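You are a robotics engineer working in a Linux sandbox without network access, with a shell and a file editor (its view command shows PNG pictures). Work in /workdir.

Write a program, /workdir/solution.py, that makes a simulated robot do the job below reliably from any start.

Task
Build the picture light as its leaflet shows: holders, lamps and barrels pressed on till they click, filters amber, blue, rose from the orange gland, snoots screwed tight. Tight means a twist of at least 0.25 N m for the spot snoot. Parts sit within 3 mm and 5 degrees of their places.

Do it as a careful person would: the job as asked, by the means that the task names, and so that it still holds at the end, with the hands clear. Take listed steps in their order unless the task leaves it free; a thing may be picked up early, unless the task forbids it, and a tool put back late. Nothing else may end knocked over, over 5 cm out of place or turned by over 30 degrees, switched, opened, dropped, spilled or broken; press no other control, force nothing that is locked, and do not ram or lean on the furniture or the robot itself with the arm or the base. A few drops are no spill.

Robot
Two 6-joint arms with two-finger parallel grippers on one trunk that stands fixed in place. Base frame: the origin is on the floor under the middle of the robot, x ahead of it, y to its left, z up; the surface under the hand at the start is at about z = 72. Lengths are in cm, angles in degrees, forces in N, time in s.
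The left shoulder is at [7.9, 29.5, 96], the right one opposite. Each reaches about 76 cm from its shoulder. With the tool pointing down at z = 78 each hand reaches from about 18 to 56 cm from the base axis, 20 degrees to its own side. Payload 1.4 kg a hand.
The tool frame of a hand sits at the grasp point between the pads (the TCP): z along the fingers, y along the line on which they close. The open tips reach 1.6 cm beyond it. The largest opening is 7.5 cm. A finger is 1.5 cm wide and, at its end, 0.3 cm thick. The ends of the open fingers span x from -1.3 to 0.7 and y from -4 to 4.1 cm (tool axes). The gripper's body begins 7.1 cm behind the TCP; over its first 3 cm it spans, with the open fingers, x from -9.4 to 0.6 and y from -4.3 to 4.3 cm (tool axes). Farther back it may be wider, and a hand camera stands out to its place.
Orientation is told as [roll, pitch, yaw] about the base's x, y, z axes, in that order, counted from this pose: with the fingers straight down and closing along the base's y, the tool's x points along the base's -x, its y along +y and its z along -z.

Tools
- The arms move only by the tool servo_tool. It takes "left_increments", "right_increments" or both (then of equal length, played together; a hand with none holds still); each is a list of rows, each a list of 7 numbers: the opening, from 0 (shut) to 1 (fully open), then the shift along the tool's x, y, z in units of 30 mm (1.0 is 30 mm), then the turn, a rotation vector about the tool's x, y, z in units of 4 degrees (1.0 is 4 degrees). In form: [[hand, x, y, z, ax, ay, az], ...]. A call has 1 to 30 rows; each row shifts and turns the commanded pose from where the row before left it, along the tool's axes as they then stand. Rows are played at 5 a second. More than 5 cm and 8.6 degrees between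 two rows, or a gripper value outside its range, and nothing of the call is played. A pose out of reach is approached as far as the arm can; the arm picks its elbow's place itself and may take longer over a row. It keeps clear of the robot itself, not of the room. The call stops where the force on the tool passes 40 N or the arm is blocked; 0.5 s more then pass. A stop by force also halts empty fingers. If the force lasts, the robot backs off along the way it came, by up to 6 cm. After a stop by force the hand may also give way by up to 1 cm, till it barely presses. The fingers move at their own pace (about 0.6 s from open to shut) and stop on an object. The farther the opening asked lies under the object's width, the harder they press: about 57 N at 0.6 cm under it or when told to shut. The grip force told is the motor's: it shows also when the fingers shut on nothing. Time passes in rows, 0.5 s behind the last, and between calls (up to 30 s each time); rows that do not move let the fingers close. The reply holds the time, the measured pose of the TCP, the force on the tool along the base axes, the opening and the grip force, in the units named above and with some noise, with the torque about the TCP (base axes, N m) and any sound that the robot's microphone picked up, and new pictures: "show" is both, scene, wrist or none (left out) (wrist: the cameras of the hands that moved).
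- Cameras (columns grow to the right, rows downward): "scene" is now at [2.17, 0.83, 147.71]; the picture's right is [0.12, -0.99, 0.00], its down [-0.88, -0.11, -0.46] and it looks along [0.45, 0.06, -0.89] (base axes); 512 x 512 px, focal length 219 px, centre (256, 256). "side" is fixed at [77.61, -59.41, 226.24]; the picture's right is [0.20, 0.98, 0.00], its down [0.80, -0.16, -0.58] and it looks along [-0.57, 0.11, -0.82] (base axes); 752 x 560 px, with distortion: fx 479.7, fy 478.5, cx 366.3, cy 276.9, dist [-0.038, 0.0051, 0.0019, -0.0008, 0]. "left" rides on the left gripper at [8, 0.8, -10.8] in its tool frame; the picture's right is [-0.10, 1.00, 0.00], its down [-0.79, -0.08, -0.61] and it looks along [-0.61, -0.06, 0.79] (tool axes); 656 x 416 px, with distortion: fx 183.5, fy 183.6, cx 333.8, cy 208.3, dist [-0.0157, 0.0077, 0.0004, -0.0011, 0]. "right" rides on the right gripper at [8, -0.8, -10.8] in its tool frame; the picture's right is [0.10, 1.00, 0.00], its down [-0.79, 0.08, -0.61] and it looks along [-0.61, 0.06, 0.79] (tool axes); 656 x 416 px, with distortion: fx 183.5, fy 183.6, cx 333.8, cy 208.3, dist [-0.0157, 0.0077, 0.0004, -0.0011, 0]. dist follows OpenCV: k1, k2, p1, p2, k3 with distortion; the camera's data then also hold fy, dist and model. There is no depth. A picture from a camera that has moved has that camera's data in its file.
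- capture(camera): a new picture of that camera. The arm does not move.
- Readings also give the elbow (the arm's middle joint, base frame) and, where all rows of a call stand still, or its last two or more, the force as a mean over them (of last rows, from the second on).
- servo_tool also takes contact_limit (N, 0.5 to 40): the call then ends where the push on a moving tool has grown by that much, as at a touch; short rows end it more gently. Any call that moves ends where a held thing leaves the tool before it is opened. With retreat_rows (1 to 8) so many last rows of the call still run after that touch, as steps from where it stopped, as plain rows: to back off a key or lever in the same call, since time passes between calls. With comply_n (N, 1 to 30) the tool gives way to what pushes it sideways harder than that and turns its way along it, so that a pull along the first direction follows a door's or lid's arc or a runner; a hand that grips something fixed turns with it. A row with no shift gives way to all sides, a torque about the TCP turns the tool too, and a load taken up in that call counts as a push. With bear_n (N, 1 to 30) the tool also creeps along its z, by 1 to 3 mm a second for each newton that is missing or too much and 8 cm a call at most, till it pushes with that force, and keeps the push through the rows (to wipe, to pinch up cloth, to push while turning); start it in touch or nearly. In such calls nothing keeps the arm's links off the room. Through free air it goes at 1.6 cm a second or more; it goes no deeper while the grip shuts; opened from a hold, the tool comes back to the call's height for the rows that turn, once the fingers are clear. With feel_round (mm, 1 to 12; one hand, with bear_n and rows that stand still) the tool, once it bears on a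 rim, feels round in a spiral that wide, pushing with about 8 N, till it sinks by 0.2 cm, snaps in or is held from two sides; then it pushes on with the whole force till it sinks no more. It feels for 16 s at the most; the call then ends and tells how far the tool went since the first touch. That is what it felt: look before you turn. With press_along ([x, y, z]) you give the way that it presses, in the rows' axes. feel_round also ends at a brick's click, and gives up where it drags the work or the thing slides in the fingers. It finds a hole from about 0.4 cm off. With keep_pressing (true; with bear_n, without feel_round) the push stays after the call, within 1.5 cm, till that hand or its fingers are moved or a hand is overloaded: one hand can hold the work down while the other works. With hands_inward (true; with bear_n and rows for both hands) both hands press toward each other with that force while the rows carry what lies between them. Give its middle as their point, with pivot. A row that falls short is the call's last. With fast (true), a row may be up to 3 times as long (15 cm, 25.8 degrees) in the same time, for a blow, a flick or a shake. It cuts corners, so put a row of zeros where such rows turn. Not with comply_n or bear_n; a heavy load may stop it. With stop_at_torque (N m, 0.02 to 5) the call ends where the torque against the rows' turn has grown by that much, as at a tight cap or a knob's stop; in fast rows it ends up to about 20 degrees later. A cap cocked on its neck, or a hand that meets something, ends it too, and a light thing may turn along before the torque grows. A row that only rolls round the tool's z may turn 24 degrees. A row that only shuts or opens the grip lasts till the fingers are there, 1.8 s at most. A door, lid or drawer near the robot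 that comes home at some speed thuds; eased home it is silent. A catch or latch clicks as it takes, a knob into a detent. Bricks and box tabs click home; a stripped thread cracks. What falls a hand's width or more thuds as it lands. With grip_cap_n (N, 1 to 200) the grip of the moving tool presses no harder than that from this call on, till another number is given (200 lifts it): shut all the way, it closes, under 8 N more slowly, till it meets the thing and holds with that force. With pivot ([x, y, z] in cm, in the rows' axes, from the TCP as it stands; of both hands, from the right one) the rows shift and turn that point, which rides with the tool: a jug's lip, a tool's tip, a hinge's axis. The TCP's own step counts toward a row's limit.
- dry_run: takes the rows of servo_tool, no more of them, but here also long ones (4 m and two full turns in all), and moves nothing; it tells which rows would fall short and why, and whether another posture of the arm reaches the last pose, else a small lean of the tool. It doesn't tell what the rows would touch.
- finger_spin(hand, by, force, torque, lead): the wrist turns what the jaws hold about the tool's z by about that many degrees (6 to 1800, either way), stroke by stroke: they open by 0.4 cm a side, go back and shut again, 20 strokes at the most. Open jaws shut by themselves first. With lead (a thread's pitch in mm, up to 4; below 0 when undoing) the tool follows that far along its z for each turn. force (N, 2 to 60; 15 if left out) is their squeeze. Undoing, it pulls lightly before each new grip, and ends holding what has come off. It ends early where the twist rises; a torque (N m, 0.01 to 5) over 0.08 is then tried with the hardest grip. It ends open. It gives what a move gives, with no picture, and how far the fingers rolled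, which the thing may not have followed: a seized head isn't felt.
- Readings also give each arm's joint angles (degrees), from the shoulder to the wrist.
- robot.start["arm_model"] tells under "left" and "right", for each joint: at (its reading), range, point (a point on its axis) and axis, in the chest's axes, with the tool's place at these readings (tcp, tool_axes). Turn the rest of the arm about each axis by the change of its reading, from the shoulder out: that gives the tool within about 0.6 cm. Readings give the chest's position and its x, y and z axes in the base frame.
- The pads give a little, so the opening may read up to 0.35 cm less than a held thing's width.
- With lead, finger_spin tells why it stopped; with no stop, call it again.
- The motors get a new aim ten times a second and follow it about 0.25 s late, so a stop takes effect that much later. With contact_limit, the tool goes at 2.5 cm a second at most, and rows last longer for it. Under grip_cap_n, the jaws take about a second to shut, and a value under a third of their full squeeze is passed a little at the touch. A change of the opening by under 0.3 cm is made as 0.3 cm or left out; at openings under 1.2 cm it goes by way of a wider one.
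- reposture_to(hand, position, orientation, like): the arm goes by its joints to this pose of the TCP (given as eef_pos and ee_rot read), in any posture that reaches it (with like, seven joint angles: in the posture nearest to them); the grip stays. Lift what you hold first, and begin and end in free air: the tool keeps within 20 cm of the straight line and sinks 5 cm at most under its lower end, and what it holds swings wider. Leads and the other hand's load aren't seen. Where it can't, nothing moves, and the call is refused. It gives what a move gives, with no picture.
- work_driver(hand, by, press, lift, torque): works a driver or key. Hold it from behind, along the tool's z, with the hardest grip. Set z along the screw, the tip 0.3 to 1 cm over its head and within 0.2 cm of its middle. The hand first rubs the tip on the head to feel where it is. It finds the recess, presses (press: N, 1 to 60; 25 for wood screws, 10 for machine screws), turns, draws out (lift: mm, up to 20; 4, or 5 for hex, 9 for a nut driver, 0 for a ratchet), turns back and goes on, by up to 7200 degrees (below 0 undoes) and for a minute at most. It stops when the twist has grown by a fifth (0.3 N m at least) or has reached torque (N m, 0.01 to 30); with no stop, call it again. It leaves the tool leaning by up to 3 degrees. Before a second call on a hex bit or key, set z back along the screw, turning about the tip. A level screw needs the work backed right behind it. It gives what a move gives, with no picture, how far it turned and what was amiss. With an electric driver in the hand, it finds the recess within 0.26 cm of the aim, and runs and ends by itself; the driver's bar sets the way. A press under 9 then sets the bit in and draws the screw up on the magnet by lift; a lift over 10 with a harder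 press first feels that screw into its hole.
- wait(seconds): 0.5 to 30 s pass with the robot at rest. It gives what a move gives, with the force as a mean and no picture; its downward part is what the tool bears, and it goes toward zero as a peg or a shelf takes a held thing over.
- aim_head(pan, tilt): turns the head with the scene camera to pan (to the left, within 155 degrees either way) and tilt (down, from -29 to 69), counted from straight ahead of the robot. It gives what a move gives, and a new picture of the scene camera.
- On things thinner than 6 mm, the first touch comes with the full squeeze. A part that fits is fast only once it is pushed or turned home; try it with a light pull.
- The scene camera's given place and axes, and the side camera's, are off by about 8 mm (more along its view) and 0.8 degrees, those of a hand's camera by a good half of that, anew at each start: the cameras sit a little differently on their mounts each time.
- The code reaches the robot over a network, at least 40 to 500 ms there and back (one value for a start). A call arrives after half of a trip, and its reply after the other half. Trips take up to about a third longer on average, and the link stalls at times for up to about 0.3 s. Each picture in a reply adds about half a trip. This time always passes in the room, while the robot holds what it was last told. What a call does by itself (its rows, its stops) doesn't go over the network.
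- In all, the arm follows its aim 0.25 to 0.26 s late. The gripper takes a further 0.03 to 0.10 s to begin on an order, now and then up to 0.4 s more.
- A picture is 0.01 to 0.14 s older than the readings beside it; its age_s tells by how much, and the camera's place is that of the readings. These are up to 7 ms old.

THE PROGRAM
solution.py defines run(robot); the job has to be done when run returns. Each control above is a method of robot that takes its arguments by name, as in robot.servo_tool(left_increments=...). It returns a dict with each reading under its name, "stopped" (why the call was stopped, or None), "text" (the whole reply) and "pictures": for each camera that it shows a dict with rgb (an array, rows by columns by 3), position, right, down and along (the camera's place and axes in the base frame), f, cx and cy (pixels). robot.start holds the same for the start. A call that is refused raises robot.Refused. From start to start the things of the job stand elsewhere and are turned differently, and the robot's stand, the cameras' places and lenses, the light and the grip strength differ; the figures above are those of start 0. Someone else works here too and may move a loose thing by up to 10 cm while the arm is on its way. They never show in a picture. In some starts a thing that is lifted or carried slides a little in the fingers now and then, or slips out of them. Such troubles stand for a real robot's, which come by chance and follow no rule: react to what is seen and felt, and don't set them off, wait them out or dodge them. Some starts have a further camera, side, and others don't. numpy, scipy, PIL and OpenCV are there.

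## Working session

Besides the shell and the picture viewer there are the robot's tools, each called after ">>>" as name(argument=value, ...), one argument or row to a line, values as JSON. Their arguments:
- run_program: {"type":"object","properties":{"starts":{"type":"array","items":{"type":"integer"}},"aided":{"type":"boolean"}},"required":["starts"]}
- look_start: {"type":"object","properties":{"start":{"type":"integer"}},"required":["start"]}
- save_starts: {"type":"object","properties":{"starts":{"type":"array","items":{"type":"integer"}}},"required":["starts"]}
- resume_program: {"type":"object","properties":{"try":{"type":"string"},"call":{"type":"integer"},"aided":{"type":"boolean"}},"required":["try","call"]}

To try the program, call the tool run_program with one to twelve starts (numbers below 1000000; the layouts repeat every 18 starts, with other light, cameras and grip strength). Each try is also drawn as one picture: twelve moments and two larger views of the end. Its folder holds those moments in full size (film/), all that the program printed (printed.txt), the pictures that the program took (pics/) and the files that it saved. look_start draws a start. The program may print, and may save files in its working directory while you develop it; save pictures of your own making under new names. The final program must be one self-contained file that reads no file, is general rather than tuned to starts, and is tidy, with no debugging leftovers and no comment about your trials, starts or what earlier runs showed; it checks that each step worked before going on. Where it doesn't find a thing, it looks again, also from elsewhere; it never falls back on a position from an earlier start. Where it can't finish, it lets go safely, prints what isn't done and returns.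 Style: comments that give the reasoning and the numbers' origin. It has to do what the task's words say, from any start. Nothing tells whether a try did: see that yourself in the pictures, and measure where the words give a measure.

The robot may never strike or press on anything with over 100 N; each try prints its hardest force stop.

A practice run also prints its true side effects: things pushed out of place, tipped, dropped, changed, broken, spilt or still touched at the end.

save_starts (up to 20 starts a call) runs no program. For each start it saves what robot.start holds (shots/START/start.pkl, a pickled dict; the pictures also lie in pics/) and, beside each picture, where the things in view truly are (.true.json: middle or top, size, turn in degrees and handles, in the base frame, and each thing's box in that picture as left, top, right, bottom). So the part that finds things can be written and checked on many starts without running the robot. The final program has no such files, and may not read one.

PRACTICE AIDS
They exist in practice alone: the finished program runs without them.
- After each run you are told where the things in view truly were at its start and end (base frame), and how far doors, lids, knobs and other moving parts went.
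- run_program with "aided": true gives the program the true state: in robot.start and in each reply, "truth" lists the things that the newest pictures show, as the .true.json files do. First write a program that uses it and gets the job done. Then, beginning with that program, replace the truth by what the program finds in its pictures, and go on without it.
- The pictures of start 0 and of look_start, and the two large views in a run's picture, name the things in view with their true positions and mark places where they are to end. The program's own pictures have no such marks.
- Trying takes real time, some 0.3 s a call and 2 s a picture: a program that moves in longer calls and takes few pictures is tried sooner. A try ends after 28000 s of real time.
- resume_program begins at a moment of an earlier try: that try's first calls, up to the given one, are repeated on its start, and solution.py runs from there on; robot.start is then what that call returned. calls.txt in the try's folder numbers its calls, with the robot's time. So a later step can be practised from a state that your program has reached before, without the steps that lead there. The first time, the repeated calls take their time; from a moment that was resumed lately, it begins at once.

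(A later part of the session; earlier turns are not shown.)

```bash
cd /workdir/dev/src; cat 60_plan* 70_handling*
```

```text
# ---------------------------------------------------------------------------
# Planning: which hand takes a part how, and whether it must be put down on the way
# ---------------------------------------------------------------------------

# A way to hold a part: the fingers close across the z axis of `frame`, from one of the
# azimuths round it. The frame's origin lies `depth` down the pads, which read `width`.
Hold = namedtuple("Hold", "frame depth width azimuths", defaults=[np.arange(0, 360, 10)])
# hold: the one with which the part is mounted
# socket, seat: the part that takes it, and its own underside's height in that part's frame
# entry: how far above its seat its end meets the socket's rim
# tilt:  degrees that its top leans away from the arm as it enters. With one edge low it
#        finds the rim from twice as far off; a peg and a ring need opposite edges low.
# leans: the hand's least and greatest lean at the seat, from the part's axis. Between them
#        the camera sees the socket past the part.
Kind = namedtuple("Kind", "hold socket seat entry tilt leans")
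FILTER = Kind(Hold(pose(1.3 * Z), 1.15, 4.6), "barrel", 4.35, 0.6, 0, (0, 35))
KINDS = {"holder": Kind(Hold(pose(4.5 * Z), 0.6, 4.9), "bar", 1.45, 1.15, -4, (0, 50)),
         "lamp": Kind(Hold(pose(3.25 * Z), 0.4, 3.38), "holder", 5.05, 0.5, -3, (-20, 45)),
         "barrel": Kind(Hold(pose(3.6 * Z), 0.4, 4.88), "holder", 5.0, 0.95, 5, (10, 50)),
         "amber": FILTER, "blue": FILTER, "rose": FILTER,
         "snoot": Kind(Hold(pose(1.4 * Z), 0.6, 5.58), "barrel", 4.2, 0.75, 4, (10, 45))}
# To draw a holder out of a corner: across its foot either way, or from end to end.
SPARE_HOLDS = [Hold(pose(1.85 * Z), 0.8, 5.1, (90, 270)), Hold(pose(1.85 * Z), 0.8, 2.4, (0, 180)),
               Hold(pose(2.975 * Z, turn(0, 90)), 0.4, 5.85, (0, 180))]
KEYED = ("holder", "lamp")  # their plugs are oblong, and go in either way round
CLICKING = ("holder", "lamp", "barrel")
FILTERS = ("amber", "blue", "rose")  # in their order from the gland
# The ways in which a part rests: tilt of its axis, turn about that axis, and the risk
# (as a cost) that it falls over or rolls when it is put down so.
RESTS = {"holder": [(0, 0, 3), (68, 90, 0), (92, 0, 0.5), (180, 0, np.inf)],
         "lamp": [(0, 0, np.inf), (68, 90, 1), (180, 0, np.inf)],
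         "barrel": [(0, 0, 0), (90, 0, 3), (180, 0, 1)], "snoot": [(0, 0, 0), (90, 0, 4), (180, 0, 1)],
         **{colour: [(0, 0, 0), (90, 0, 6), (180, 0, 1)] for colour in FILTERS}}
HARDEST = 37  # N: the hardest steady push, since the robot stops at 40
APPROACH = 6.0  # cm that the hand comes straight down
# The cost of one more grasp, and of standing a lamp on a holder for it, against that of a cramped grasp.
PUTTING_DOWN, STANDING_BY = 2.5, 10


def resting(kind, tilt, roll):
    """The part's pose when it rests on the plane z = 0 with its middle over the origin."""
    part = Thing(kind, pose(rotation=turn(1, tilt) @ turn(2, roll)))
    return shifted(part.frame, -np.r_[part.middle[:2], apply(part.frame, part.corners)[:, 2].min()])


def grip_at(hold, lean, azimuth):
    """The part's pose in the tool frame (or a stack of them) when it is held so."""
    axes = turn(2, azimuth) @ turn(1, -lean) @ FINGERS_DOWN
    return inverse(hold.frame @ pose(-axes @ [-0.3, 0, hold.depth], axes))  # the pads' middle is at x = -0.3


def grips_of(kind, hold):
    azimuth, lean = (grid.ravel() for grid in np.meshgrid(hold.azimuths, np.arange(-175, 180, 10)))
    grips = grip_at(hold, lean, azimuth)
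    # No wider piece of the part, such as a holder's foot, may come between the fingers.
    hand = Thing("hand", pose(), hand_solids(hold.width + 0.3))
    return grips[clearance(apply(grips, outline(SHAPES[kind], 1.2) if kind == "holder" else Thing(kind, pose()).corners), [hand]) > 0]


def lean_of(grips):
    """The hand's lean from the part's axis, positive where it lowers the camera."""
    return np.degrees(np.arctan2(-grips[..., 0, 2], -grips[..., 2, 2]))


def cramp(bench, arm, tools, opening, but, push=0.0):
    """How risky it is to work at these tool poses, coming from above (inf: impossible)."""
    costs = np.full(len(tools), np.inf)
    live = np.flatnonzero(tools[:, 2, 2] < -0.45)  # leaning further, the hand's body meets the board
    poses = np.stack([shifted(tools[live], up * Z) for up in (0, 1.5, APPROACH + 1)], 1)
    joints = backward(arm.base, poses)
    # To push, the soft joints are aimed some centimetres lower, and that aim must be allowed too.
    aims = np.concatenate([joints, joints[:, :1] + arm.lead(joints[:, :1], poses[:, :1, :3, 3], -(push + 2) * Z)], 1)
    reach, trunk = (joint_room(aims) + [0, 0, 0, 3]).min(1), trunk_room(arm, aims).min(1)
    kept = (reach > 0) & (trunk > 0.5)
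    live, poses, joints, reach, trunk = (values[kept] for values in (live, poses, joints, reach, trunk))
    if not len(live):
        return costs
    floors = [bench.table, bench.board]
    others = [*bench.scene(*but, *floors), *bench.around]
    fingers = apply(poses, finger_points(opening))
    # The fingers come to within 2 mm of where they are sent; the body's model is rougher.
    room = np.minimum(clearance(fingers, others).min(1),
                      clearance(apply(poses, BODY_POINTS), floors + others).min(1) - 0.3)
    floor = clearance(fingers[:, 0], floors)
    tilt = angle_between(poses[:, 0, :3, 2], -Z)
    cost = (4 * np.exp(-room / 0.5) + 0.7 * np.exp(-floor / 0.3) + 2 * np.exp(-reach / 5) + 4 * np.exp(-trunk)
            + (tilt / 60)**2 + (joints[:, 0, 4] / 60)**2 + (joints[:, 0, 5] / 200)**2)
    for step in (inverse(failed) @ poses[:, 0] for failed in arm.failed):
        cost += 4 * np.exp(-np.sum(step[:, :3, 3]**2, 1) / 9 - (3 - np.trace(step[:, :3, :3], axis1=1, axis2=2)) / 0.2)
    costs[live] = np.where((room > 0.15) & (floor > 0), cost, np.inf)
    return costs


def pick_opening(hold):
    return min(hold.width + 2.2, FULL_OPENING)


def seat_of(bench, kind, slot):
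    """Where the part belongs: upright in its socket as that now stands."""
    socket = bench.bar.frame @ pose([(slot - 1) * PITCH, 0, 0]) if kind == "holder" else \
        bench.stations[slot][KINDS[kind].socket].frame
    place = socket[:3, 3] + socket[:3, 2] * KINDS[kind].seat
    return pose(place, turn(2, heading(socket[:3, 0])))


def tilted(arm, kind, frame):
    """The frame with the tilt that this kind of part has as it enters."""
    across = unit(np.cross(Z, frame[:3, 3] - arm.base[:3, 3]))
    return nudged(frame, np.r_[0, 0, 0, KINDS[kind].tilt * across])


def seat_costs(bench, arm, kind, slot, grips, keyed=True):
    """For each grip, the cost of mounting the part with it, and the part's turn that gives it."""
    least, most = KINDS[kind].leans
    lean = lean_of(grips)
    excess = np.abs(lean - np.clip(lean, least, most))
    usable = np.flatnonzero(excess < 9)
    keyed = keyed and kind in KEYED
    turns = np.arange(0, 360, 180 if keyed else 10)
    seats = seat_of(bench, kind, slot) @ pose(rotation=turn(2, turns))
    entries = np.array([tilted(arm, kind, shifted(seat, [0, 0, KINDS[kind].entry])) for seat in seats])
    own, costs = bench.stations[slot].values(), np.full((len(grips), len(turns)), np.inf)
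    # A round part's grips differ only in their lean, so one of each is worked out.
    _, first, same = np.unique((np.arange(len(grips)) if keyed else lean)[usable].round(1),
                               return_index=True, return_inverse=True)
    if len(usable):
        tools = [(frames @ inverse(grips[usable[first]])[:, None]).reshape(-1, 4, 4) for frames in (seats, entries)]
        worst = np.maximum(*(cramp(bench, arm, poses, KINDS[kind].hold.width + 1.4, own, push)
                             for poses, push in zip(tools, (HARDEST * (kind in CLICKING), 8))))
        costs[usable] = worst.reshape(len(first), -1)[same]
    # The lower the camera, the less it tells of how far off the socket is.
    costs += ((np.maximum(lean - 25, 0) / 14)**2 + (excess / 4)**2)[:, None]
    return costs.min(1), turns[costs.argmin(1)]


def free_spots(bench, but, count=10):
    """Places on the bare board with the most room round them, some way apart."""
    local = np.stack(np.meshgrid(np.arange(-36, 29, 1.5), np.arange(-11, 11.1, 1.5), [0.5]), -1).reshape(-1, 3)
    spots = apply(bench.board.frame, local)
    racks = Thing("racks", bench.board.frame, bench.board.solids[1:])
    room = clearance(spots[:, None], [racks, *bench.scene(*but, bench.table, bench.board)], enough=7)
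    room -= 0.01 * np.hypot(spots[:, 0] - 36, spots[:, 1] / 2)  # rather where both hands work at ease
    along, behind, _ = apply(inverse(bench.bar.frame), spots).T
    room[(np.abs(along) < 21) & (behind > 0)] = 0  # the light will grow in front of these
    chosen = []
    while len(chosen) < count and room.max() > 3.4:
        chosen.append(spots[room.argmax()] - 0.5 * Z)
        room[np.linalg.norm(spots - chosen[-1], axis=1) < 5] = 0
    return chosen


def handling(bench, part, frames, grips, hold, slant=0.4):
    """The cost of taking or leaving the part at these poses: by pose, arm and grip."""
    tools = frames[:, None] @ inverse(grips)
    # Unless the fingers close about level, the upper one comes down on the part.
    slants = np.abs(tools[..., 2, 1])
    level = slants < slant
    costs = np.full((len(frames), 2, len(grips)), np.inf)
    for k, arm in enumerate(bench.arms):
        costs[:, k][level] = cramp(bench, arm, tools[level], pick_opening(hold), [part]) + (slants[level] / 0.25)**2
    return costs


class Plan:
    """The cost still to come of holding a part with each arm and grip, on its way to a slot.

    With no slot, the part is only to get to an open place.
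    """

    def __init__(self, bench, part, slot):
        self.bench, self.part, self.slot, self.hold = bench, part, slot, KINDS[part.kind].hold
        self.grips = grips_of(part.kind, self.hold)
        self.costs = np.full((2, len(self.grips)), np.inf) if slot is None else \
            np.array([seat_costs(bench, arm, part.kind, slot, self.grips)[0] for arm in bench.arms])
        leans = lean_of(self.grips).round()
        self.alike = leans == np.unique(leans)[:, None]
        if part.kind == "lamp" and part.middle[2] < BOARD_TOP + 5:
            # On the floor, the turn of its plug is not known; an unlucky one means standing it on a holder.
            self.pool(lambda costs: np.minimum(costs, costs.min(1, keepdims=True) + STANDING_BY).mean(1))
        self.stops, self.onward = np.zeros((0, 4, 4)), np.zeros(0)

    def pool(self, summary):
        """Give the grips that differ only by a turn of the part one cost."""
        for same in self.alike:
            self.costs[:, same] = summary(self.costs[:, same])[:, None]

    def allow_stops(self):
        """Add the ways by which the part is put down and taken anew, up to three times."""
        kind, spots, frames, risks = self.part.kind, free_spots(self.bench, [self.part]), [], []
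        for tilt, roll, risk in RESTS[kind]:
            headings = [0] if kind not in KEYED and tilt in (0, 180) else np.arange(0, 360 if tilt else 180, 22.5)
            rests = pose(rotation=turn(2, np.array(headings))) @ resting(kind, tilt, roll)
            if risk < np.inf:
                frames += [shifted(rests, spot) for spot in spots]
                risks += [risk] * (len(rests) * len(spots))
        self.stops = np.concatenate(frames)
        moves = np.concatenate([handling(self.bench, self.part, some, self.grips, self.hold, 0.05) for some in frames])
        for _ in range(3):
            later = moves + (0 if self.slot is None else self.costs)
            self.onward = later.min((1, 2)) + risks + PUTTING_DOWN
            self.costs = np.minimum(self.costs, (moves + self.onward[:, None, None]).min(0))
            if kind != "holder":
                self.pool(lambda costs: costs.min(1))

    def first_grasp(self):
        """The whole cost, and the arm, hold and grip with which to take the part where it lies."""
        options = []
        for hold in [self.hold, *SPARE_HOLDS * (self.part.kind == "holder" and len(self.stops) > 0)]:
            grips = self.grips if hold is self.hold else grips_of(self.part.kind, hold)
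            picks = handling(self.bench, self.part, self.part.frame[None], grips, hold)[0]
            costs = picks + self.costs if hold is self.hold else np.full(picks.shape, np.inf)
            if self.part.kind == "holder" and len(self.stops):
                # Its grips that do not close level on a stop have not been weighed yet.
                for k in np.argsort(picks.min(0))[:min(np.isfinite(picks.min(0)).sum(), 30)]:
                    onward = handling(self.bench, self.part, self.stops, grips[[k]], hold)[..., 0] + self.onward[:, None]
                    costs[:, k] = np.minimum(costs[:, k], picks[:, k] + onward.min(0) + 1)
            side, k = np.unravel_index(costs.argmin(), costs.shape)
            options.append((costs.min(), self.bench.arms[side], hold, grips[k]))
        return min(options, key=lambda option: option[0])

    def best_stop(self, arm):
        """The cost and the pose of the best place for the arm to put the part down, as it now holds it."""
        if not len(self.stops):
            self.allow_stops()
        # What is round rests at any turn about its axis, and so does a lamp on its side.
        spins = pose(rotation=turn(2, np.arange(0, 360, 180 if self.part.kind == "holder" else 10)))
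        costs = handling(self.bench, self.part, self.stops, self.part.grip @ spins, self.part.hold)[:, self.bench.arms.index(arm)]
        totals = costs + np.minimum(self.onward, 99)[:, None]
        stop, k = np.unravel_index(totals.argmin(), totals.shape)
        return totals.min(), self.stops[stop] @ inverse(spins[k])

# ---------------------------------------------------------------------------
# Taking a part and putting it down
# ---------------------------------------------------------------------------

LYING = (0.6, 0.6, 0.05, 0.3, 0.3, 8)  # how far a resting part may be off where it was seen


def stand_up(bench):
    """Set all that is built upright on the bar."""
    for slot, station in enumerate(bench.stations):
        for kind, part in station.items():
            part.frame = seat_of(bench, kind, slot)


def see_held(bench, view, fresh=False):
    """Measure how the held part sits in the fingers. Tells whether it shows there.

    One picture hardly tells the distance. So a part fresh from the board is taken to be at
    the height that it had there, and later it is taken to slide only downwards.
    """
    held = view.arm.held
    axes = turn(2, heading(view.tool[:3, 1]) - 90)
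    fits = []
    for sunk, swung in [(0, 0), (0, 0), (0.5, 0), (1, 0), *((sunk, swung) for sunk in (0, 0.6) for swung in (-24, -12, 12, 24))]:
        # The grasp tells the part's tilt better than a picture does, so at first it is kept.
        spread = ((0.3, 0.3, 0.03) if fresh else (0.02, 0.1, 0.3)) + ((2, 2, 3) if fits else (0.2, 0.4, 1 + 2 * fresh))
        held.frame = shifted(view.tool @ pose(rotation=turn(1, swung)) @ held.grip, -sunk * Z)
        pivot = pose((held.frame @ held.hold.frame)[:3, 3], axes)
        share = fit_things([view], [held], bench.scene(), spread, (5, 4, 3, 2, 1.5), pivot)
        fits.append((share + 0.15 * (not fits) + 0.08 * (len(fits) == 1), inverse(view.tool) @ held.frame))
        if len(fits) > 1 and max(fit[0] for fit in fits) > 0.7:
            break
    note("held", held.kind, np.round([fit[0] for fit in fits], 2), "lean", lean_of(max(fits, key=lambda fit: fit[0])[1]).round(1), "moved", max(fits, key=lambda fit: fit[0])[1][:3, 3] - held.grip[:3, 3])
    share, grip = max(fits, key=lambda fit: fit[0])
    held.grip = grip if share > 0.35 else held.grip
    held.frame = view.tool @ held.grip
    return share > 0.35


def find_bar(bench, views, reach):
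    """Fit the bar anew within this reach, with all that is built on it. Returns how well it shows."""
    bar, others = bench.bar, bench.scene(bench.bar, *bench.built)
    guesses = [bar.at(bar.frame @ pose(rotation=turn(2, yaw))) for yaw in np.arange(-3 * reach, 3.1 * reach, 1.5)]
    score, guess = best_guesses(views, guesses, others, lattice(reach, 0.1 + 0.015 * reach))[0]
    bar.frame = guess.frame
    stand_up(bench)
    fit_things(views, [bar], bench.scene(), (0.3, 0.3, 0.001, 0.001, 0.001, 1), (4, 3, 2, 1.5))
    stand_up(bench)
    return score


def fit_to_bar(bench, view):
    """Correct the view by the bar, which stands loose and may have slid. Returns the share of it that fits."""
    held = [view.arm.held] if view.arm.held else []
    share = fit_camera(view, [bench.bar], bench.scene() + held)[0]
    if share < 0.8:
        before, camera = bench.bar.frame, view.camera
        view.place()
        find_bar(bench, [view], 1.5)
        anew = fit_camera(view, [bench.bar], bench.scene() + held)[0]
        note("bar slid?", round(share, 2), round(anew, 2), bench.bar.frame[:2, 3] - before[:2, 3], to_vector(bench.bar.frame[:3, :3] @ before[:3, :3].T))
        if anew > max(share + 0.1, 0.5):
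            return anew
        bench.bar.frame = before
        stand_up(bench)
        view.place(camera)
    return share


def look_round(bench, arm, fresh=False):
    """A picture from where the arm is, by which its model and its hold are set right."""
    view = arm.view()
    if arm.held:
        see_held(bench, view, fresh)
    fit_camera(view, [bench.bar, bench.board], [*bench.scene(), *filter(None, [arm.held])])
    arm.trust(view)
    return view


def plug_turn(view, lamp):
    """How clearly the lamp's plug shows (0.2 to 0.7 if it does), and how far it is turned.

    The plug is a light oblong on a darker ground, at its place within the reflector's rim. The
    reflector's highlight has far more contrast, so only the directions of the edges count.
    """
    slopes = view.slopes.mean(-1)
    directions = slopes / np.hypot(np.linalg.norm(slopes, axis=-1, keepdims=True), 0.03)
    middle = view.pixels(lamp.frame[:3, 3])
    shifts = lattice(16, 0.5)[:, None, :2]  # pixels: out here, the hands may be 1.4 cm off each other

    def match(solid, spin, polarity):
        """A score for each size and shift of the solid's outline."""
        thing = Thing("lamp", lamp.frame @ pose(rotation=turn(2, spin)), [solid])
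        points, normals, _ = Edges.expected(view, thing, [], 1.5)
        pixels = view.pixels(apply(thing.frame, points))
        inwards = normals * np.sign(np.sum(normals * (pixels.mean(0) - pixels), 1))[:, None]
        found = np.array([cv2.remap(directions, np.float32(middle + size * (pixels - middle) + shifts), None, cv2.INTER_LINEAR)
                          for size in (0.92, 0.98, 1.04)])
        along = np.sum(found * inwards[:, ::-1] * [1, -1], -1)
        return np.mean(polarity(np.sum(found * inwards, -1)) - np.abs(along), -1)

    rim = match(lamp.solids[2], 0, np.abs)
    scores = np.array([np.max(match(lamp.solids[0], spin, np.positive) + 0.5 * rim) for spin in range(0, 180, 3)])
    # The best turn must stand out from those more than 25 degrees off it.
    best, apart = scores.argmax(), wrapped(np.arange(60) - scores.argmax(), 60)
    near = np.maximum(scores - scores[best] + 0.06, 0) * (np.abs(apart) < 5)
    return scores[best] - scores[np.abs(apart) > 8].max(), 3 * (best + np.average(apart, weights=near))


def see_plug(bench, arm):
    """Hold the lamp out to the other camera, to learn how its plug is turned.

    The reflector hides the plug from above, and on the board it stands in its own shade.
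    """
    lamp = arm.held
    bench.travel(arm, backward(arm.base, pose([38, 0, 104], turn(2, -80 * arm.outward) @ turn(1, -95) @ FINGERS_DOWN)))
    lamp.frame = arm.tool @ lamp.grip
    for lean, yaw in ((60, 100), (50, 120), (60, 80)):
        view = bench.look_at(arm.other, lamp.frame[:3, 3], 16, lean, yaw * arm.outward)
        lead, spin = plug_turn(view, lamp) if view else (0, 0)
        note("plug", round(lead, 2), round(spin, 1))
        if lead > 0.15:
            lamp.grip = lamp.grip @ pose(rotation=turn(2, spin))
            return
    raise Trouble("the lamp's plug does not show clearly")


def go_above(bench, arm, tool, height, push=2):
    """Travel to a height over the tool pose, and make sure that the robot would go on down."""
    arm.task = tool
    above = backward(arm.base, shifted(tool, height * Z))
    ready = with_elbow(arm.base, above, backward(arm.base, tool)[2])  # the elbow may then rest on the way down
    bench.travel(arm, ready if abs(np.sum((ready - above)[1:4])) < 4 and joint_room(ready) > 0 else above)
    if not arm.allows(arm.line_to(tool), push):
        raise Trouble("the robot will not take its hand there")


def reach_for(arm, tool):
    """Bring the open hand down to the tool pose, again if it stops off it."""
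    for _ in range(3):
        path = arm.line_to(shifted(tool, max(arm.tool[2, 3] - tool[2, 3] - 1.5, 2) * Z), tool)
        miss, last_step = arm.come_down(path, contact_limit=20), path[-1] - path[-2]
        note("reach", miss, "step", last_step, "lag", arm.state.lag, "lean", to_vector(arm.tool[:3, :3] @ tool[:3, :3].T))
        lags = np.clip(np.sign(last_step) * arm.state.lag, 0.6 * FRICTION, 1.3 * FRICTION)
        arm.friction += 0.5 * (np.abs(last_step) > 0.8) * (lags - arm.friction)
        if abs(miss[2]) < 0.2 and np.linalg.norm(miss) < 0.3:
            return
    if np.linalg.norm(miss) > 0.6:
        raise Trouble("the hand is held up on its way")


def recognise(bench, views, part, least_score):
    """Fit the part anew where it lies, give or take a centimetre. Tells whether it shows there."""
    others, seen = [Thing("desk", bench.board.frame), *bench.scene(part)], part.at(part.frame)
    shifts = lattice(1, 0.08)
    scores = edge_match(views, seen, others, shifts) - 0.05 * np.linalg.norm(shifts, axis=1)
    seen.frame = shifted(seen.frame, shifts[scores.argmax()])
    round_and_upright = part.kind != "holder" and abs(part.frame[2, 2]) > 0.99
    fit_things(views, [seen], others, (*LYING[:5], 0.01 if round_and_upright else LYING[5]), (5, 4, 3, 2, 1.5))
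    score = edge_match(views, seen, others, lattice(0.1 * (len(views) > 1), 0.1), apart=True)[0]
    note("seen", len(views), score.round(2), seen.frame[:3, 3] - part.frame[:3, 3], to_vector(seen.frame[:3, :3] @ part.frame[:3, :3].T))
    if score > least_score:
        part.frame = seen.frame
    return score > least_score


def look_again(bench, part, least_score):
    """Where the part did not show from above, something may have been in the way. If not, it counts as missing."""
    views = views_of(bench, part.middle, 19)
    if not views or not recognise(bench, views, part, least_score):
        bench.lose(part)
        raise Trouble(f"the {part.kind} is not where it was")


def take(bench, arm, part, hold, grip, least_score):
    """Go to the part, see that it is still there, grasp it and lift it."""
    part.hold, part.tries, arm.opening = hold, 0, pick_opening(hold)
    go_above(bench, arm, part.frame @ inverse(grip), APPROACH)
    if not recognise(bench, [look_round(bench, arm)], part, least_score):
        look_again(bench, part, least_score)
        go_above(bench, arm, part.frame @ inverse(grip), APPROACH)
        look_round(bench, arm)
    reach_for(arm, part.frame @ inverse(grip))
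    bench.lose(part)  # till it is safe in the fingers
    arm.grip(0)
    note("width", arm.state.width)
    if abs(arm.state.width - part.hold.width) > 0.45:
        raise Trouble(f"the fingers did not close on the {part.kind} as planned")
    # The fingers draw the part to their middle and square it to their faces.
    grip = inverse(arm.tool) @ part.frame
    centre = grip @ part.hold.frame
    squared = nudged(centre, np.r_[0, -centre[1, 3], 0, np.degrees(np.cross(centre[:3, 2], unit(centre[:3, 2] * [1, 0, 1])))])
    part.grip, arm.held = squared @ inverse(centre) @ grip, part
    arm.follow(arm.line_to(shifted(arm.tool, [0, 0, 4])), 1.5)
    arm.task = bench.last_place = None
    look_round(bench, arm, fresh=True)


def let_go(arm):
    """Open the fingers a little and lift them off."""
    width, arm.held = arm.state.width, None
    arm.grip(width + 1.4)
    arm.follow(arm.line_to(shifted(arm.tool, APPROACH * Z)), 1.5)
    arm.task = None


def put_down(bench, arm, frame):
    part = arm.held
    go_above(bench, arm, frame @ inverse(part.grip), 4)
    look_round(bench, arm)
    tool = frame @ inverse(part.grip)
    miss = arm.come_down(arm.line_to(shifted(tool, Z), shifted(tool, -0.25 * Z)), contact_limit=20) - 0.25 * Z
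    note("put down", miss)
    if miss[2] > 0.6:
        raise Trouble(f"something lies under the {part.kind}")
    part.frame = shifted(frame, miss * [1, 1, 0])
    bench.loose.append(part)
    let_go(arm)
    if not recognise(bench, [look_round(bench, arm)], part, 0.45):
        look_again(bench, part, 0.45)
```

```bash
cd /workdir/dev/src; cat 75_mount* 77_screw*
```

```text
# ---------------------------------------------------------------------------
# Mounting a part
# ---------------------------------------------------------------------------

LAMP_TOP = 2.6  # cm over the barrel's entry


class Search:
    """Where a socket may truly be, from where it seems to be, judged by how deep each try sank."""

    CELL = 0.04

    def __init__(self, moving, fixed, entry, sightline, free):
        steps = np.arange(-110, 111) * self.CELL
        ground = entry[:3, 3] + np.stack(np.meshgrid(steps, steps, [0], indexing="ij"), -1).reshape(-1, 3)

        def heights(things, side):
            eye = entry[:3, 3] + 2000 * side * Z
            rays = unit(ground - eye)
            return np.clip(2000 * side + cast(eye, rays, things)[0] * rays[:, 2], -9, 9).reshape(len(steps), -1)

        # Chamfers and the play of the stack forgive about one cell on each side.
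        top, under = cv2.erode(heights(fixed, 1), np.ones((3, 3))), heights(moving, -1)
        under[:30] = under[-30:] = under[:, :30] = under[:, -30:] = 9
        rows, columns = np.nonzero(under < 1.2)
        self.sinks = np.array([[np.min(under[rows, columns] - top[rows + i, columns + j], initial=free)
                                for j in range(-30, 31)] for i in range(-30, 31)])
        self.sunk = self.sinks.max()  # less than `free` where the fingers meet the rim before
        self.offsets = np.stack(np.meshgrid(*[steps[95:-95]] * 3, indexing="ij"), -1)
        # A picture tells least of the distance along its line of sight.
        along = self.offsets @ sightline
        across = np.linalg.norm(self.offsets - along[..., None] * sightline, axis=-1)
        self.belief = (1 + (along / 0.4)**2 + (across / 0.17)**2)**-4.0

    def best(self):
        """The offset at which the part is likeliest to go in."""
        chances = fftconvolve(self.belief.sum(2), cv2.GaussianBlur(1.0 * (self.sinks > self.sunk - 0.05), (0, 0), 1.5), "same")
        height = np.average(self.offsets[..., 2], weights=self.belief)
        return np.r_[self.offsets[np.unravel_index(chances.argmax(), chances.shape)][0, :2], height]

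    def learn(self, reached):
        """Take in where the part came to rest; gives the chance that this is in the socket."""
        beside = reached - self.offsets
        rows, columns = np.moveaxis(np.clip(np.round(beside[..., :2] / self.CELL).astype(int) + 30, 0, 60), -1, 0)
        surprise = np.minimum(-beside[..., 2], self.sunk) - self.sinks[rows, columns]
        self.belief *= 0.03 + cv2.GaussianBlur(np.exp(-0.5 * (surprise / 0.07)**2), (0, 0), 1.2)
        self.inside = cv2.dilate(1.0 * (self.sinks[rows, columns] > self.sunk - 0.05), np.ones((3, 3))) * (surprise > -0.1)
        return np.average(self.inside, weights=self.belief)

    def refute(self):
        """Take in that the last try was not in the socket after all."""
        self.belief *= 1 - 0.85 * self.inside


class Mounting:
    """Brings the part that an arm holds into its socket and fixes it there.

    The fits leave about half a millimetre, but a joint that starts to slide jumps by half a
    degree, which is 4 mm for the shoulder. So the large joints only bring the part near. The
    wrist, backed off and returned, sets it over the socket; the shoulder alone then lowers it.
    """

    def __init__(self, bench, arm, slot, spin):
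        self.bench, self.arm, self.slot, self.spin = bench, arm, slot, spin
        self.kind, self.stack = arm.held.kind, list(bench.stations[slot].values())
        self.offset, self.clicks = np.zeros(6), arm.clicks

    @property
    def seat(self):
        return seat_of(self.bench, self.kind, self.slot) @ pose(rotation=turn(2, self.spin))

    @property
    def entry(self):
        return nudged(tilted(self.arm, self.kind, shifted(self.seat, KINDS[self.kind].entry * Z)), self.offset)

    @property
    def part(self):
        return self.arm.tool @ self.arm.held.grip

    @property
    def depth(self):
        return self.entry[2, 3] - self.part[2, 3]

    @property
    def height(self):
        return self.part[2, 3] - self.seat[2, 3]

    def joints_for(self, frame):
        return backward(self.arm.base, frame @ inverse(self.arm.held.grip))

    def sight(self):
        """Measure the part, the hand and the socket in one picture."""
        bench, held, view = self.bench, self.arm.held, self.arm.view()
        stand_up(bench)
        if not see_held(bench, view):
            raise Trouble(f"the {held.kind} does not show in the fingers")
        share = fit_to_bar(bench, view)
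        note("bar", round(share, 2))
        if share < 0.35:
            bench.bar_lost = True
            raise Trouble("the bar is not where it was")
        held.frame = view.tool @ held.grip
        self.arm.trust(view)
        if self.stack:
            # A holder has some degrees of play in its slot, and all on it sways with it.
            q = fit_things([view], self.stack, [*bench.scene(), held], (0.12, 0.12, 0.04, 1.5, 1.5, 1.5),
                       (6, 4, 3, 2, 1.5), self.stack[0].frame @ pose(0.6 * Z))
            note("stack", round(q, 2), to_vector(self.stack[0].frame[:3, :3] @ seat_of(bench, "holder", self.slot)[:3, :3].T), self.stack[0].frame[:3, 3] - seat_of(bench, "holder", self.slot)[:3, 3])
        self.sightline = unit(held.middle - view.eye)

    def lowering(self):
        """The joints' turns that bring the part to its entry, by shoulder and wrist.

        Also gives where it would land by the shoulder alone (x, y, z and turn, from the entry),
        and the slopes of these four by the joints.
        """
        part, entry = self.part, self.entry
        slopes = jacobian(self.arm.base, self.arm.joints, part[:3, 3])[[0, 1, 2, 5]]
        wanted = np.r_[entry[:3, 3] - part[:3, 3], to_vector(entry[:3, :3] @ part[:3, :3].T)[2] * (self.kind in KEYED)]
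        free = [1, 3, 4, 5] if self.kind in KEYED else [1, 3, 4]
        turns = np.zeros(6)
        turns[free] = np.linalg.solve(slopes[:len(free), free], wanted[:len(free)])
        return turns, slopes[:, 1] * wanted[2] / slopes[2, 1] - wanted, slopes

    def set_wrist(self, tolerance=0.07):
        arm = self.arm
        for _ in range(4):
            turns, landing, slopes = self.lowering()
            if np.hypot(*landing[:2]) < tolerance and abs(landing[3]) < 0.8:
                return
            sideways = np.linalg.norm(slopes[:2] - np.outer(slopes[:2, 1], slopes[2] / slopes[2, 1]), axis=0)
            needed = np.r_[0, 0, 0, (np.abs(turns) * sideways > 0.6 * tolerance)[3:5], abs(landing[3]) > 0.7]
            way = needed * np.where(slopes[2] > 0, -1, 1)  # backing off then lifts the part
            goal = arm.state.joints + needed * turns
            arm.send([goal - 1.6 * way, goal - 1.6 * way, goal + way * arm.lags], 2)
            arm.lags += 0.3 * needed * (np.clip(way * arm.state.lag, 0.4, 1.1) - arm.lags)

    def swing(self, height):
        """Bring the part to this height over its entry by the shoulder alone."""
        change = np.eye(6)[1] * (self.depth + height) / self.lowering()[2][2, 1]
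        change += FRICTION * np.sign(change)
        self.arm.send([self.arm.state.joints + share * change for share in (0.5, 0.7, 0.85, 1)], 2)

    def hover(self, height):
        """Come down to this height over the entry, on the arc that the shoulder will follow."""
        joints = self.joints_for(self.entry)
        joints[1] += height / jacobian(self.arm.base, joints, self.entry[:3, 3])[2, 1]
        tool = forward(self.arm.base, joints)
        self.arm.follow(self.arm.line_to(shifted(tool, 0.9 * Z), tool), 0.8, rest=2)

    def pass_lamp(self):
        """Bring the barrel's lower end down round its lamp, which leaves it 4 mm on each side."""
        for attempt in range(6):
            self.offset[:3] = turn(2, 140 * attempt) @ [0.25 * (attempt > 1), 0, LAMP_TOP]
            self.hover(0.9)
            self.set_wrist(tolerance=0.1)
            self.swing(-0.9)
            note("lamp passed?", self.part[:3, 3] - self.entry[:3, 3])
            if self.depth > 0.45:
                self.offset[:3] = 0
                return
            self.swing(1.2)
            self.sight()
        raise Trouble("the barrel does not pass over its lamp")

    def approach(self):
        """Bring the part over its socket; gives the search for that, and a height that is clear of it."""
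        arm = self.arm
        # A lamp stands in the way of its barrel, which must first be set right over it.
        proud = [part for part in self.stack if (self.kind, part.kind) == ("barrel", "lamp")]
        go_above(self.bench, arm, self.entry @ inverse(arm.held.grip), 4 + LAMP_TOP * bool(proud), HARDEST if self.kind in CLICKING else 8)
        self.sight()
        if proud:
            self.pass_lamp()
        hand = Thing("hand", self.entry @ inverse(arm.held.grip), hand_solids(arm.state.width)[:2])
        search = Search([arm.held.at(self.entry), hand], [self.bench.bar, *(part for part in self.stack if part not in proud)],
                        self.entry, self.sightline, 0.3 if self.kind in CLICKING else 0.42)
        note("hover", round(0.55 - search.sinks[22:-22, 22:-22].min(), 2), "sunk", search.sunk, "in-area mm2", 0.16 * np.sum(search.sinks >= search.sunk - 0.05), search.best())
        return search, 0.55 - search.sinks[22:-22, 22:-22].min()

    def rise(self, height):
        """Swing up clear of the socket; a sticking shoulder may need telling twice."""
        for _ in range(2):
            if self.depth > -0.3:
                self.swing(height + 0.2)

    def enter(self, fix=True):
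        """Try the part on its socket till it is in, each time where that is now likeliest."""
        fix = fix and self.kind in CLICKING
        search, height = self.approach()
        self.hover(height)
        self.set_wrist(tolerance=0.12)
        for attempt in range(16):
            if attempt % 3 == 0:
                self.sight()
            self.offset = np.r_[search.best(), 0, 0, (self.kind in KEYED) * min(attempt / 2, 5) * np.sin(2.4 * attempt)]
            self.set_wrist()
            self.swing(-0.45 - search.sunk)
            reached = self.part[:3, 3] - self.entry[:3, 3] + self.offset[:3]
            chance = search.learn(reached)
            note("peck", attempt, "aim", 10 * self.offset[:3], "reached", 10 * reached, "chance", round(chance, 2), truth_near(self.arm.reply, self.seat[:3, 3], 1.5, self.kind))
            # A light press does no harm and often slips the part in, so it is tried on a small chance.
            if chance < (0.1 if fix else 0.6):
                self.rise(height)
                continue
            self.straighten()
            if self.press(attempt) if fix else self.height < KINDS[self.kind].entry - 0.25:
                return
            search.refute()
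            self.hover(height)
        raise Trouble(f"the {self.kind} does not find its socket")

    def straighten(self):
        """Tip the part upright about its lower end, which a light push keeps in the socket."""
        for _ in range(2):
            part = self.part
            tilt = np.degrees(np.cross(part[:3, 2], Z))
            if np.linalg.norm(tilt) > 1:
                path = [self.joints_for(nudged(part, np.r_[0, 0, 0, share * tilt])) for share in np.linspace(0.2, 1, 5)]
                self.arm.follow(path, 1.0, push=6)
                note("straight", np.degrees(np.cross(self.part[:3, 2], Z)), self.part[:3, 3] - self.seat[:3, 3], self.arm.state.force)

    def press(self, attempt):
        """Push straight down, harder and harder, till the part clicks."""
        arm = self.arm
        anchor, per_newton = arm.state.joints, arm.lead(arm.joints, self.part[:3, 3], -Z)
        force = 6
        for goal in (14, 22, 28, 33, 38, 44):
            try:
                arm.send(anchor + np.outer(np.linspace(force, goal, 4 if force else 9)[1:], per_newton), 2)
                force = goal
            except Trouble:
                force = 0  # the robot took the wrist's lag for a block, and has eased off
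            note("press", goal, self.part[:3, 3] - self.seat[:3, 3], arm.state.force, arm.clicks > self.clicks)
            # At 14 N, what is in its socket has sunk half way to its seat. A part on the rim is spared
            # the hard push, though less and less, since its height may be misjudged.
            on_rim = goal == 14 and self.height > 0.6 * KINDS[self.kind].entry + 0.08 + 0.02 * attempt
            if arm.clicks > self.clicks or on_rim or abs(arm.state.width - arm.held.hold.width) > 0.5:
                break
        if force:
            arm.send(anchor + np.outer(np.linspace(force, 2, 5)[1:], per_newton), 2)
        note("unloaded", self.part[:3, 3] - self.seat[:3, 3], arm.state.force)
        return arm.clicks > self.clicks


class Screwing:
    """Turns a snoot that sits on its barrel till it is tight.

    Its thread is right-handed and three turns long. A far snoot is reached only with the hand
    leaning, so the strokes go about the snoot's axis and not about the tool's.
    """

    HOLD = KINDS["snoot"].hold
    OPENING = HOLD.width + 1.4
    TIGHT = 0.38  # N m over the twist of free turning: the 0.25 asked, and more than the reading's error

    def __init__(self, bench, slot):
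        self.bench, self.snoot, self.free_twists = bench, bench.stations[slot]["snoot"], [0.09]
        stand_up(bench)
        swings, options = np.arange(-130, 131, 10), []
        for self.arm in bench.arms:
            for self.lean in range(-30, 51, 5):
                costs = cramp(bench, self.arm, self.tools(swings), self.OPENING, bench.stations[slot].values())
                # Long strokes are quicker. Their last 10 degrees are kept for drawing tight.
                options += [(costs[low:high + 1].max() + 30 / (high - low - 1), self.arm, self.lean, swings[high], swings[low + 1])
                            for low in range(len(swings)) for high in range(low + 3, min(low + 14, len(swings)))]
        cost, self.arm, self.lean, self.first, self.last = min(options, key=lambda option: option[0])
        note("sweep", round(cost, 1), self.arm.side, self.lean, self.first, self.last)
        if cost == np.inf:
            raise Trouble("no hand has room to turn the snoot")

    @property
    def outward(self):
        return heading(self.snoot.frame[:3, 3] - self.arm.base[:3, 3])

    @property
    def swing(self):
        return wrapped(heading(self.arm.tool[:3, 1]) - 90 - self.outward)

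    @property
    def twist(self):
        """What resists the turn about the snoot's axis, in N m."""
        state, lever = self.arm.state, self.arm.tool[:3, 3] - self.snoot.frame[:3, 3]
        return state.torque[2] + np.cross(lever, state.force)[2] / 100

    def tools(self, swings):
        return pose(self.snoot.frame[:3, 3] + 0.15 * Z) @ inverse(grip_at(self.HOLD, self.lean, self.outward + swings))

    def swing_to(self, goal, pace, **options):
        """Take the hand round the snoot, `pace` degrees a row."""
        swings = np.linspace(self.swing, goal, int(abs(goal - self.swing) / 7.5) + 2)[1:]
        self.arm.follow(list(backward(self.arm.base, self.tools(swings))), pace / 2, rest=2, **options)

    def grasp_at(self, swing):
        if self.arm.state.grip > 5:
            self.arm.grip(self.OPENING)
        self.swing_to(swing, 8)
        self.arm.grip(0)
        if abs(self.arm.state.width - self.HOLD.width) > 0.4:
            raise Trouble("the fingers did not close on the snoot")

    def draw_tight(self):
        """Turn on in small steps, and tell whether the twist comes."""
        twists = []
        for goal in self.swing - 1.5 * np.arange(1, 8):
            self.swing_to(goal, 1.5, push=5)
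            twists.append(self.twist - np.median(self.free_twists))
            if min(twists[-2:]) > self.TIGHT and len(twists) > 1:
                break
        note("draw", np.round(twists, 2), tr(self.arm, self.snoot.frame[:3, 3]))
        # Where the barrel turns along in its holder first, the twist stays lower.
        return np.mean(twists[-2:]) > 0.28

    def stroke(self):
        """One stroke clockwise. Tells whether the snoot then holds."""
        self.grasp_at(self.first)
        start, holds = self.swing, False
        while not holds and self.swing > self.last + 4:
            try:
                # A stop comes 0.25 s late, so the last half turn goes slowly.
                self.swing_to(self.last, 8 if self.snoot.turned + start - self.last < 950 else 2, push=5, stop_at_torque=0.2)
                self.free_twists.append(self.twist)
                break
            except Trouble:
                holds = self.draw_tight()
        self.snoot.turned += start - self.swing
        note("stroke", round(self.snoot.turned), round(self.twist, 2), self.arm.state.force, tr(self.arm, self.snoot.frame[:3, 3]))
        return holds

    def undo(self):
        while self.snoot.turned > -60:
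            self.grasp_at(self.last)
            self.swing_to(self.first, 8, stop_at_torque=0.8)
            self.snoot.turned -= self.first - self.last

    def tighten(self):
        """Tells whether the snoot came tight; if not, it is left loose on its barrel."""
        arm, holds = self.arm, False
        arm.opening = FULL_OPENING
        go_above(self.bench, arm, self.tools(self.first), APPROACH)
        look_round(self.bench, arm)
        reach_for(arm, self.tools(self.first))
        while not holds and self.snoot.turned < 1700:
            holds = self.stroke()
        if holds and self.snoot.turned < 800:  # it has jammed askew
            self.undo()
            holds = False
        self.snoot.fast = holds
        self.swing_to(self.swing + 1, 1)
        let_go(arm)
        return holds
```

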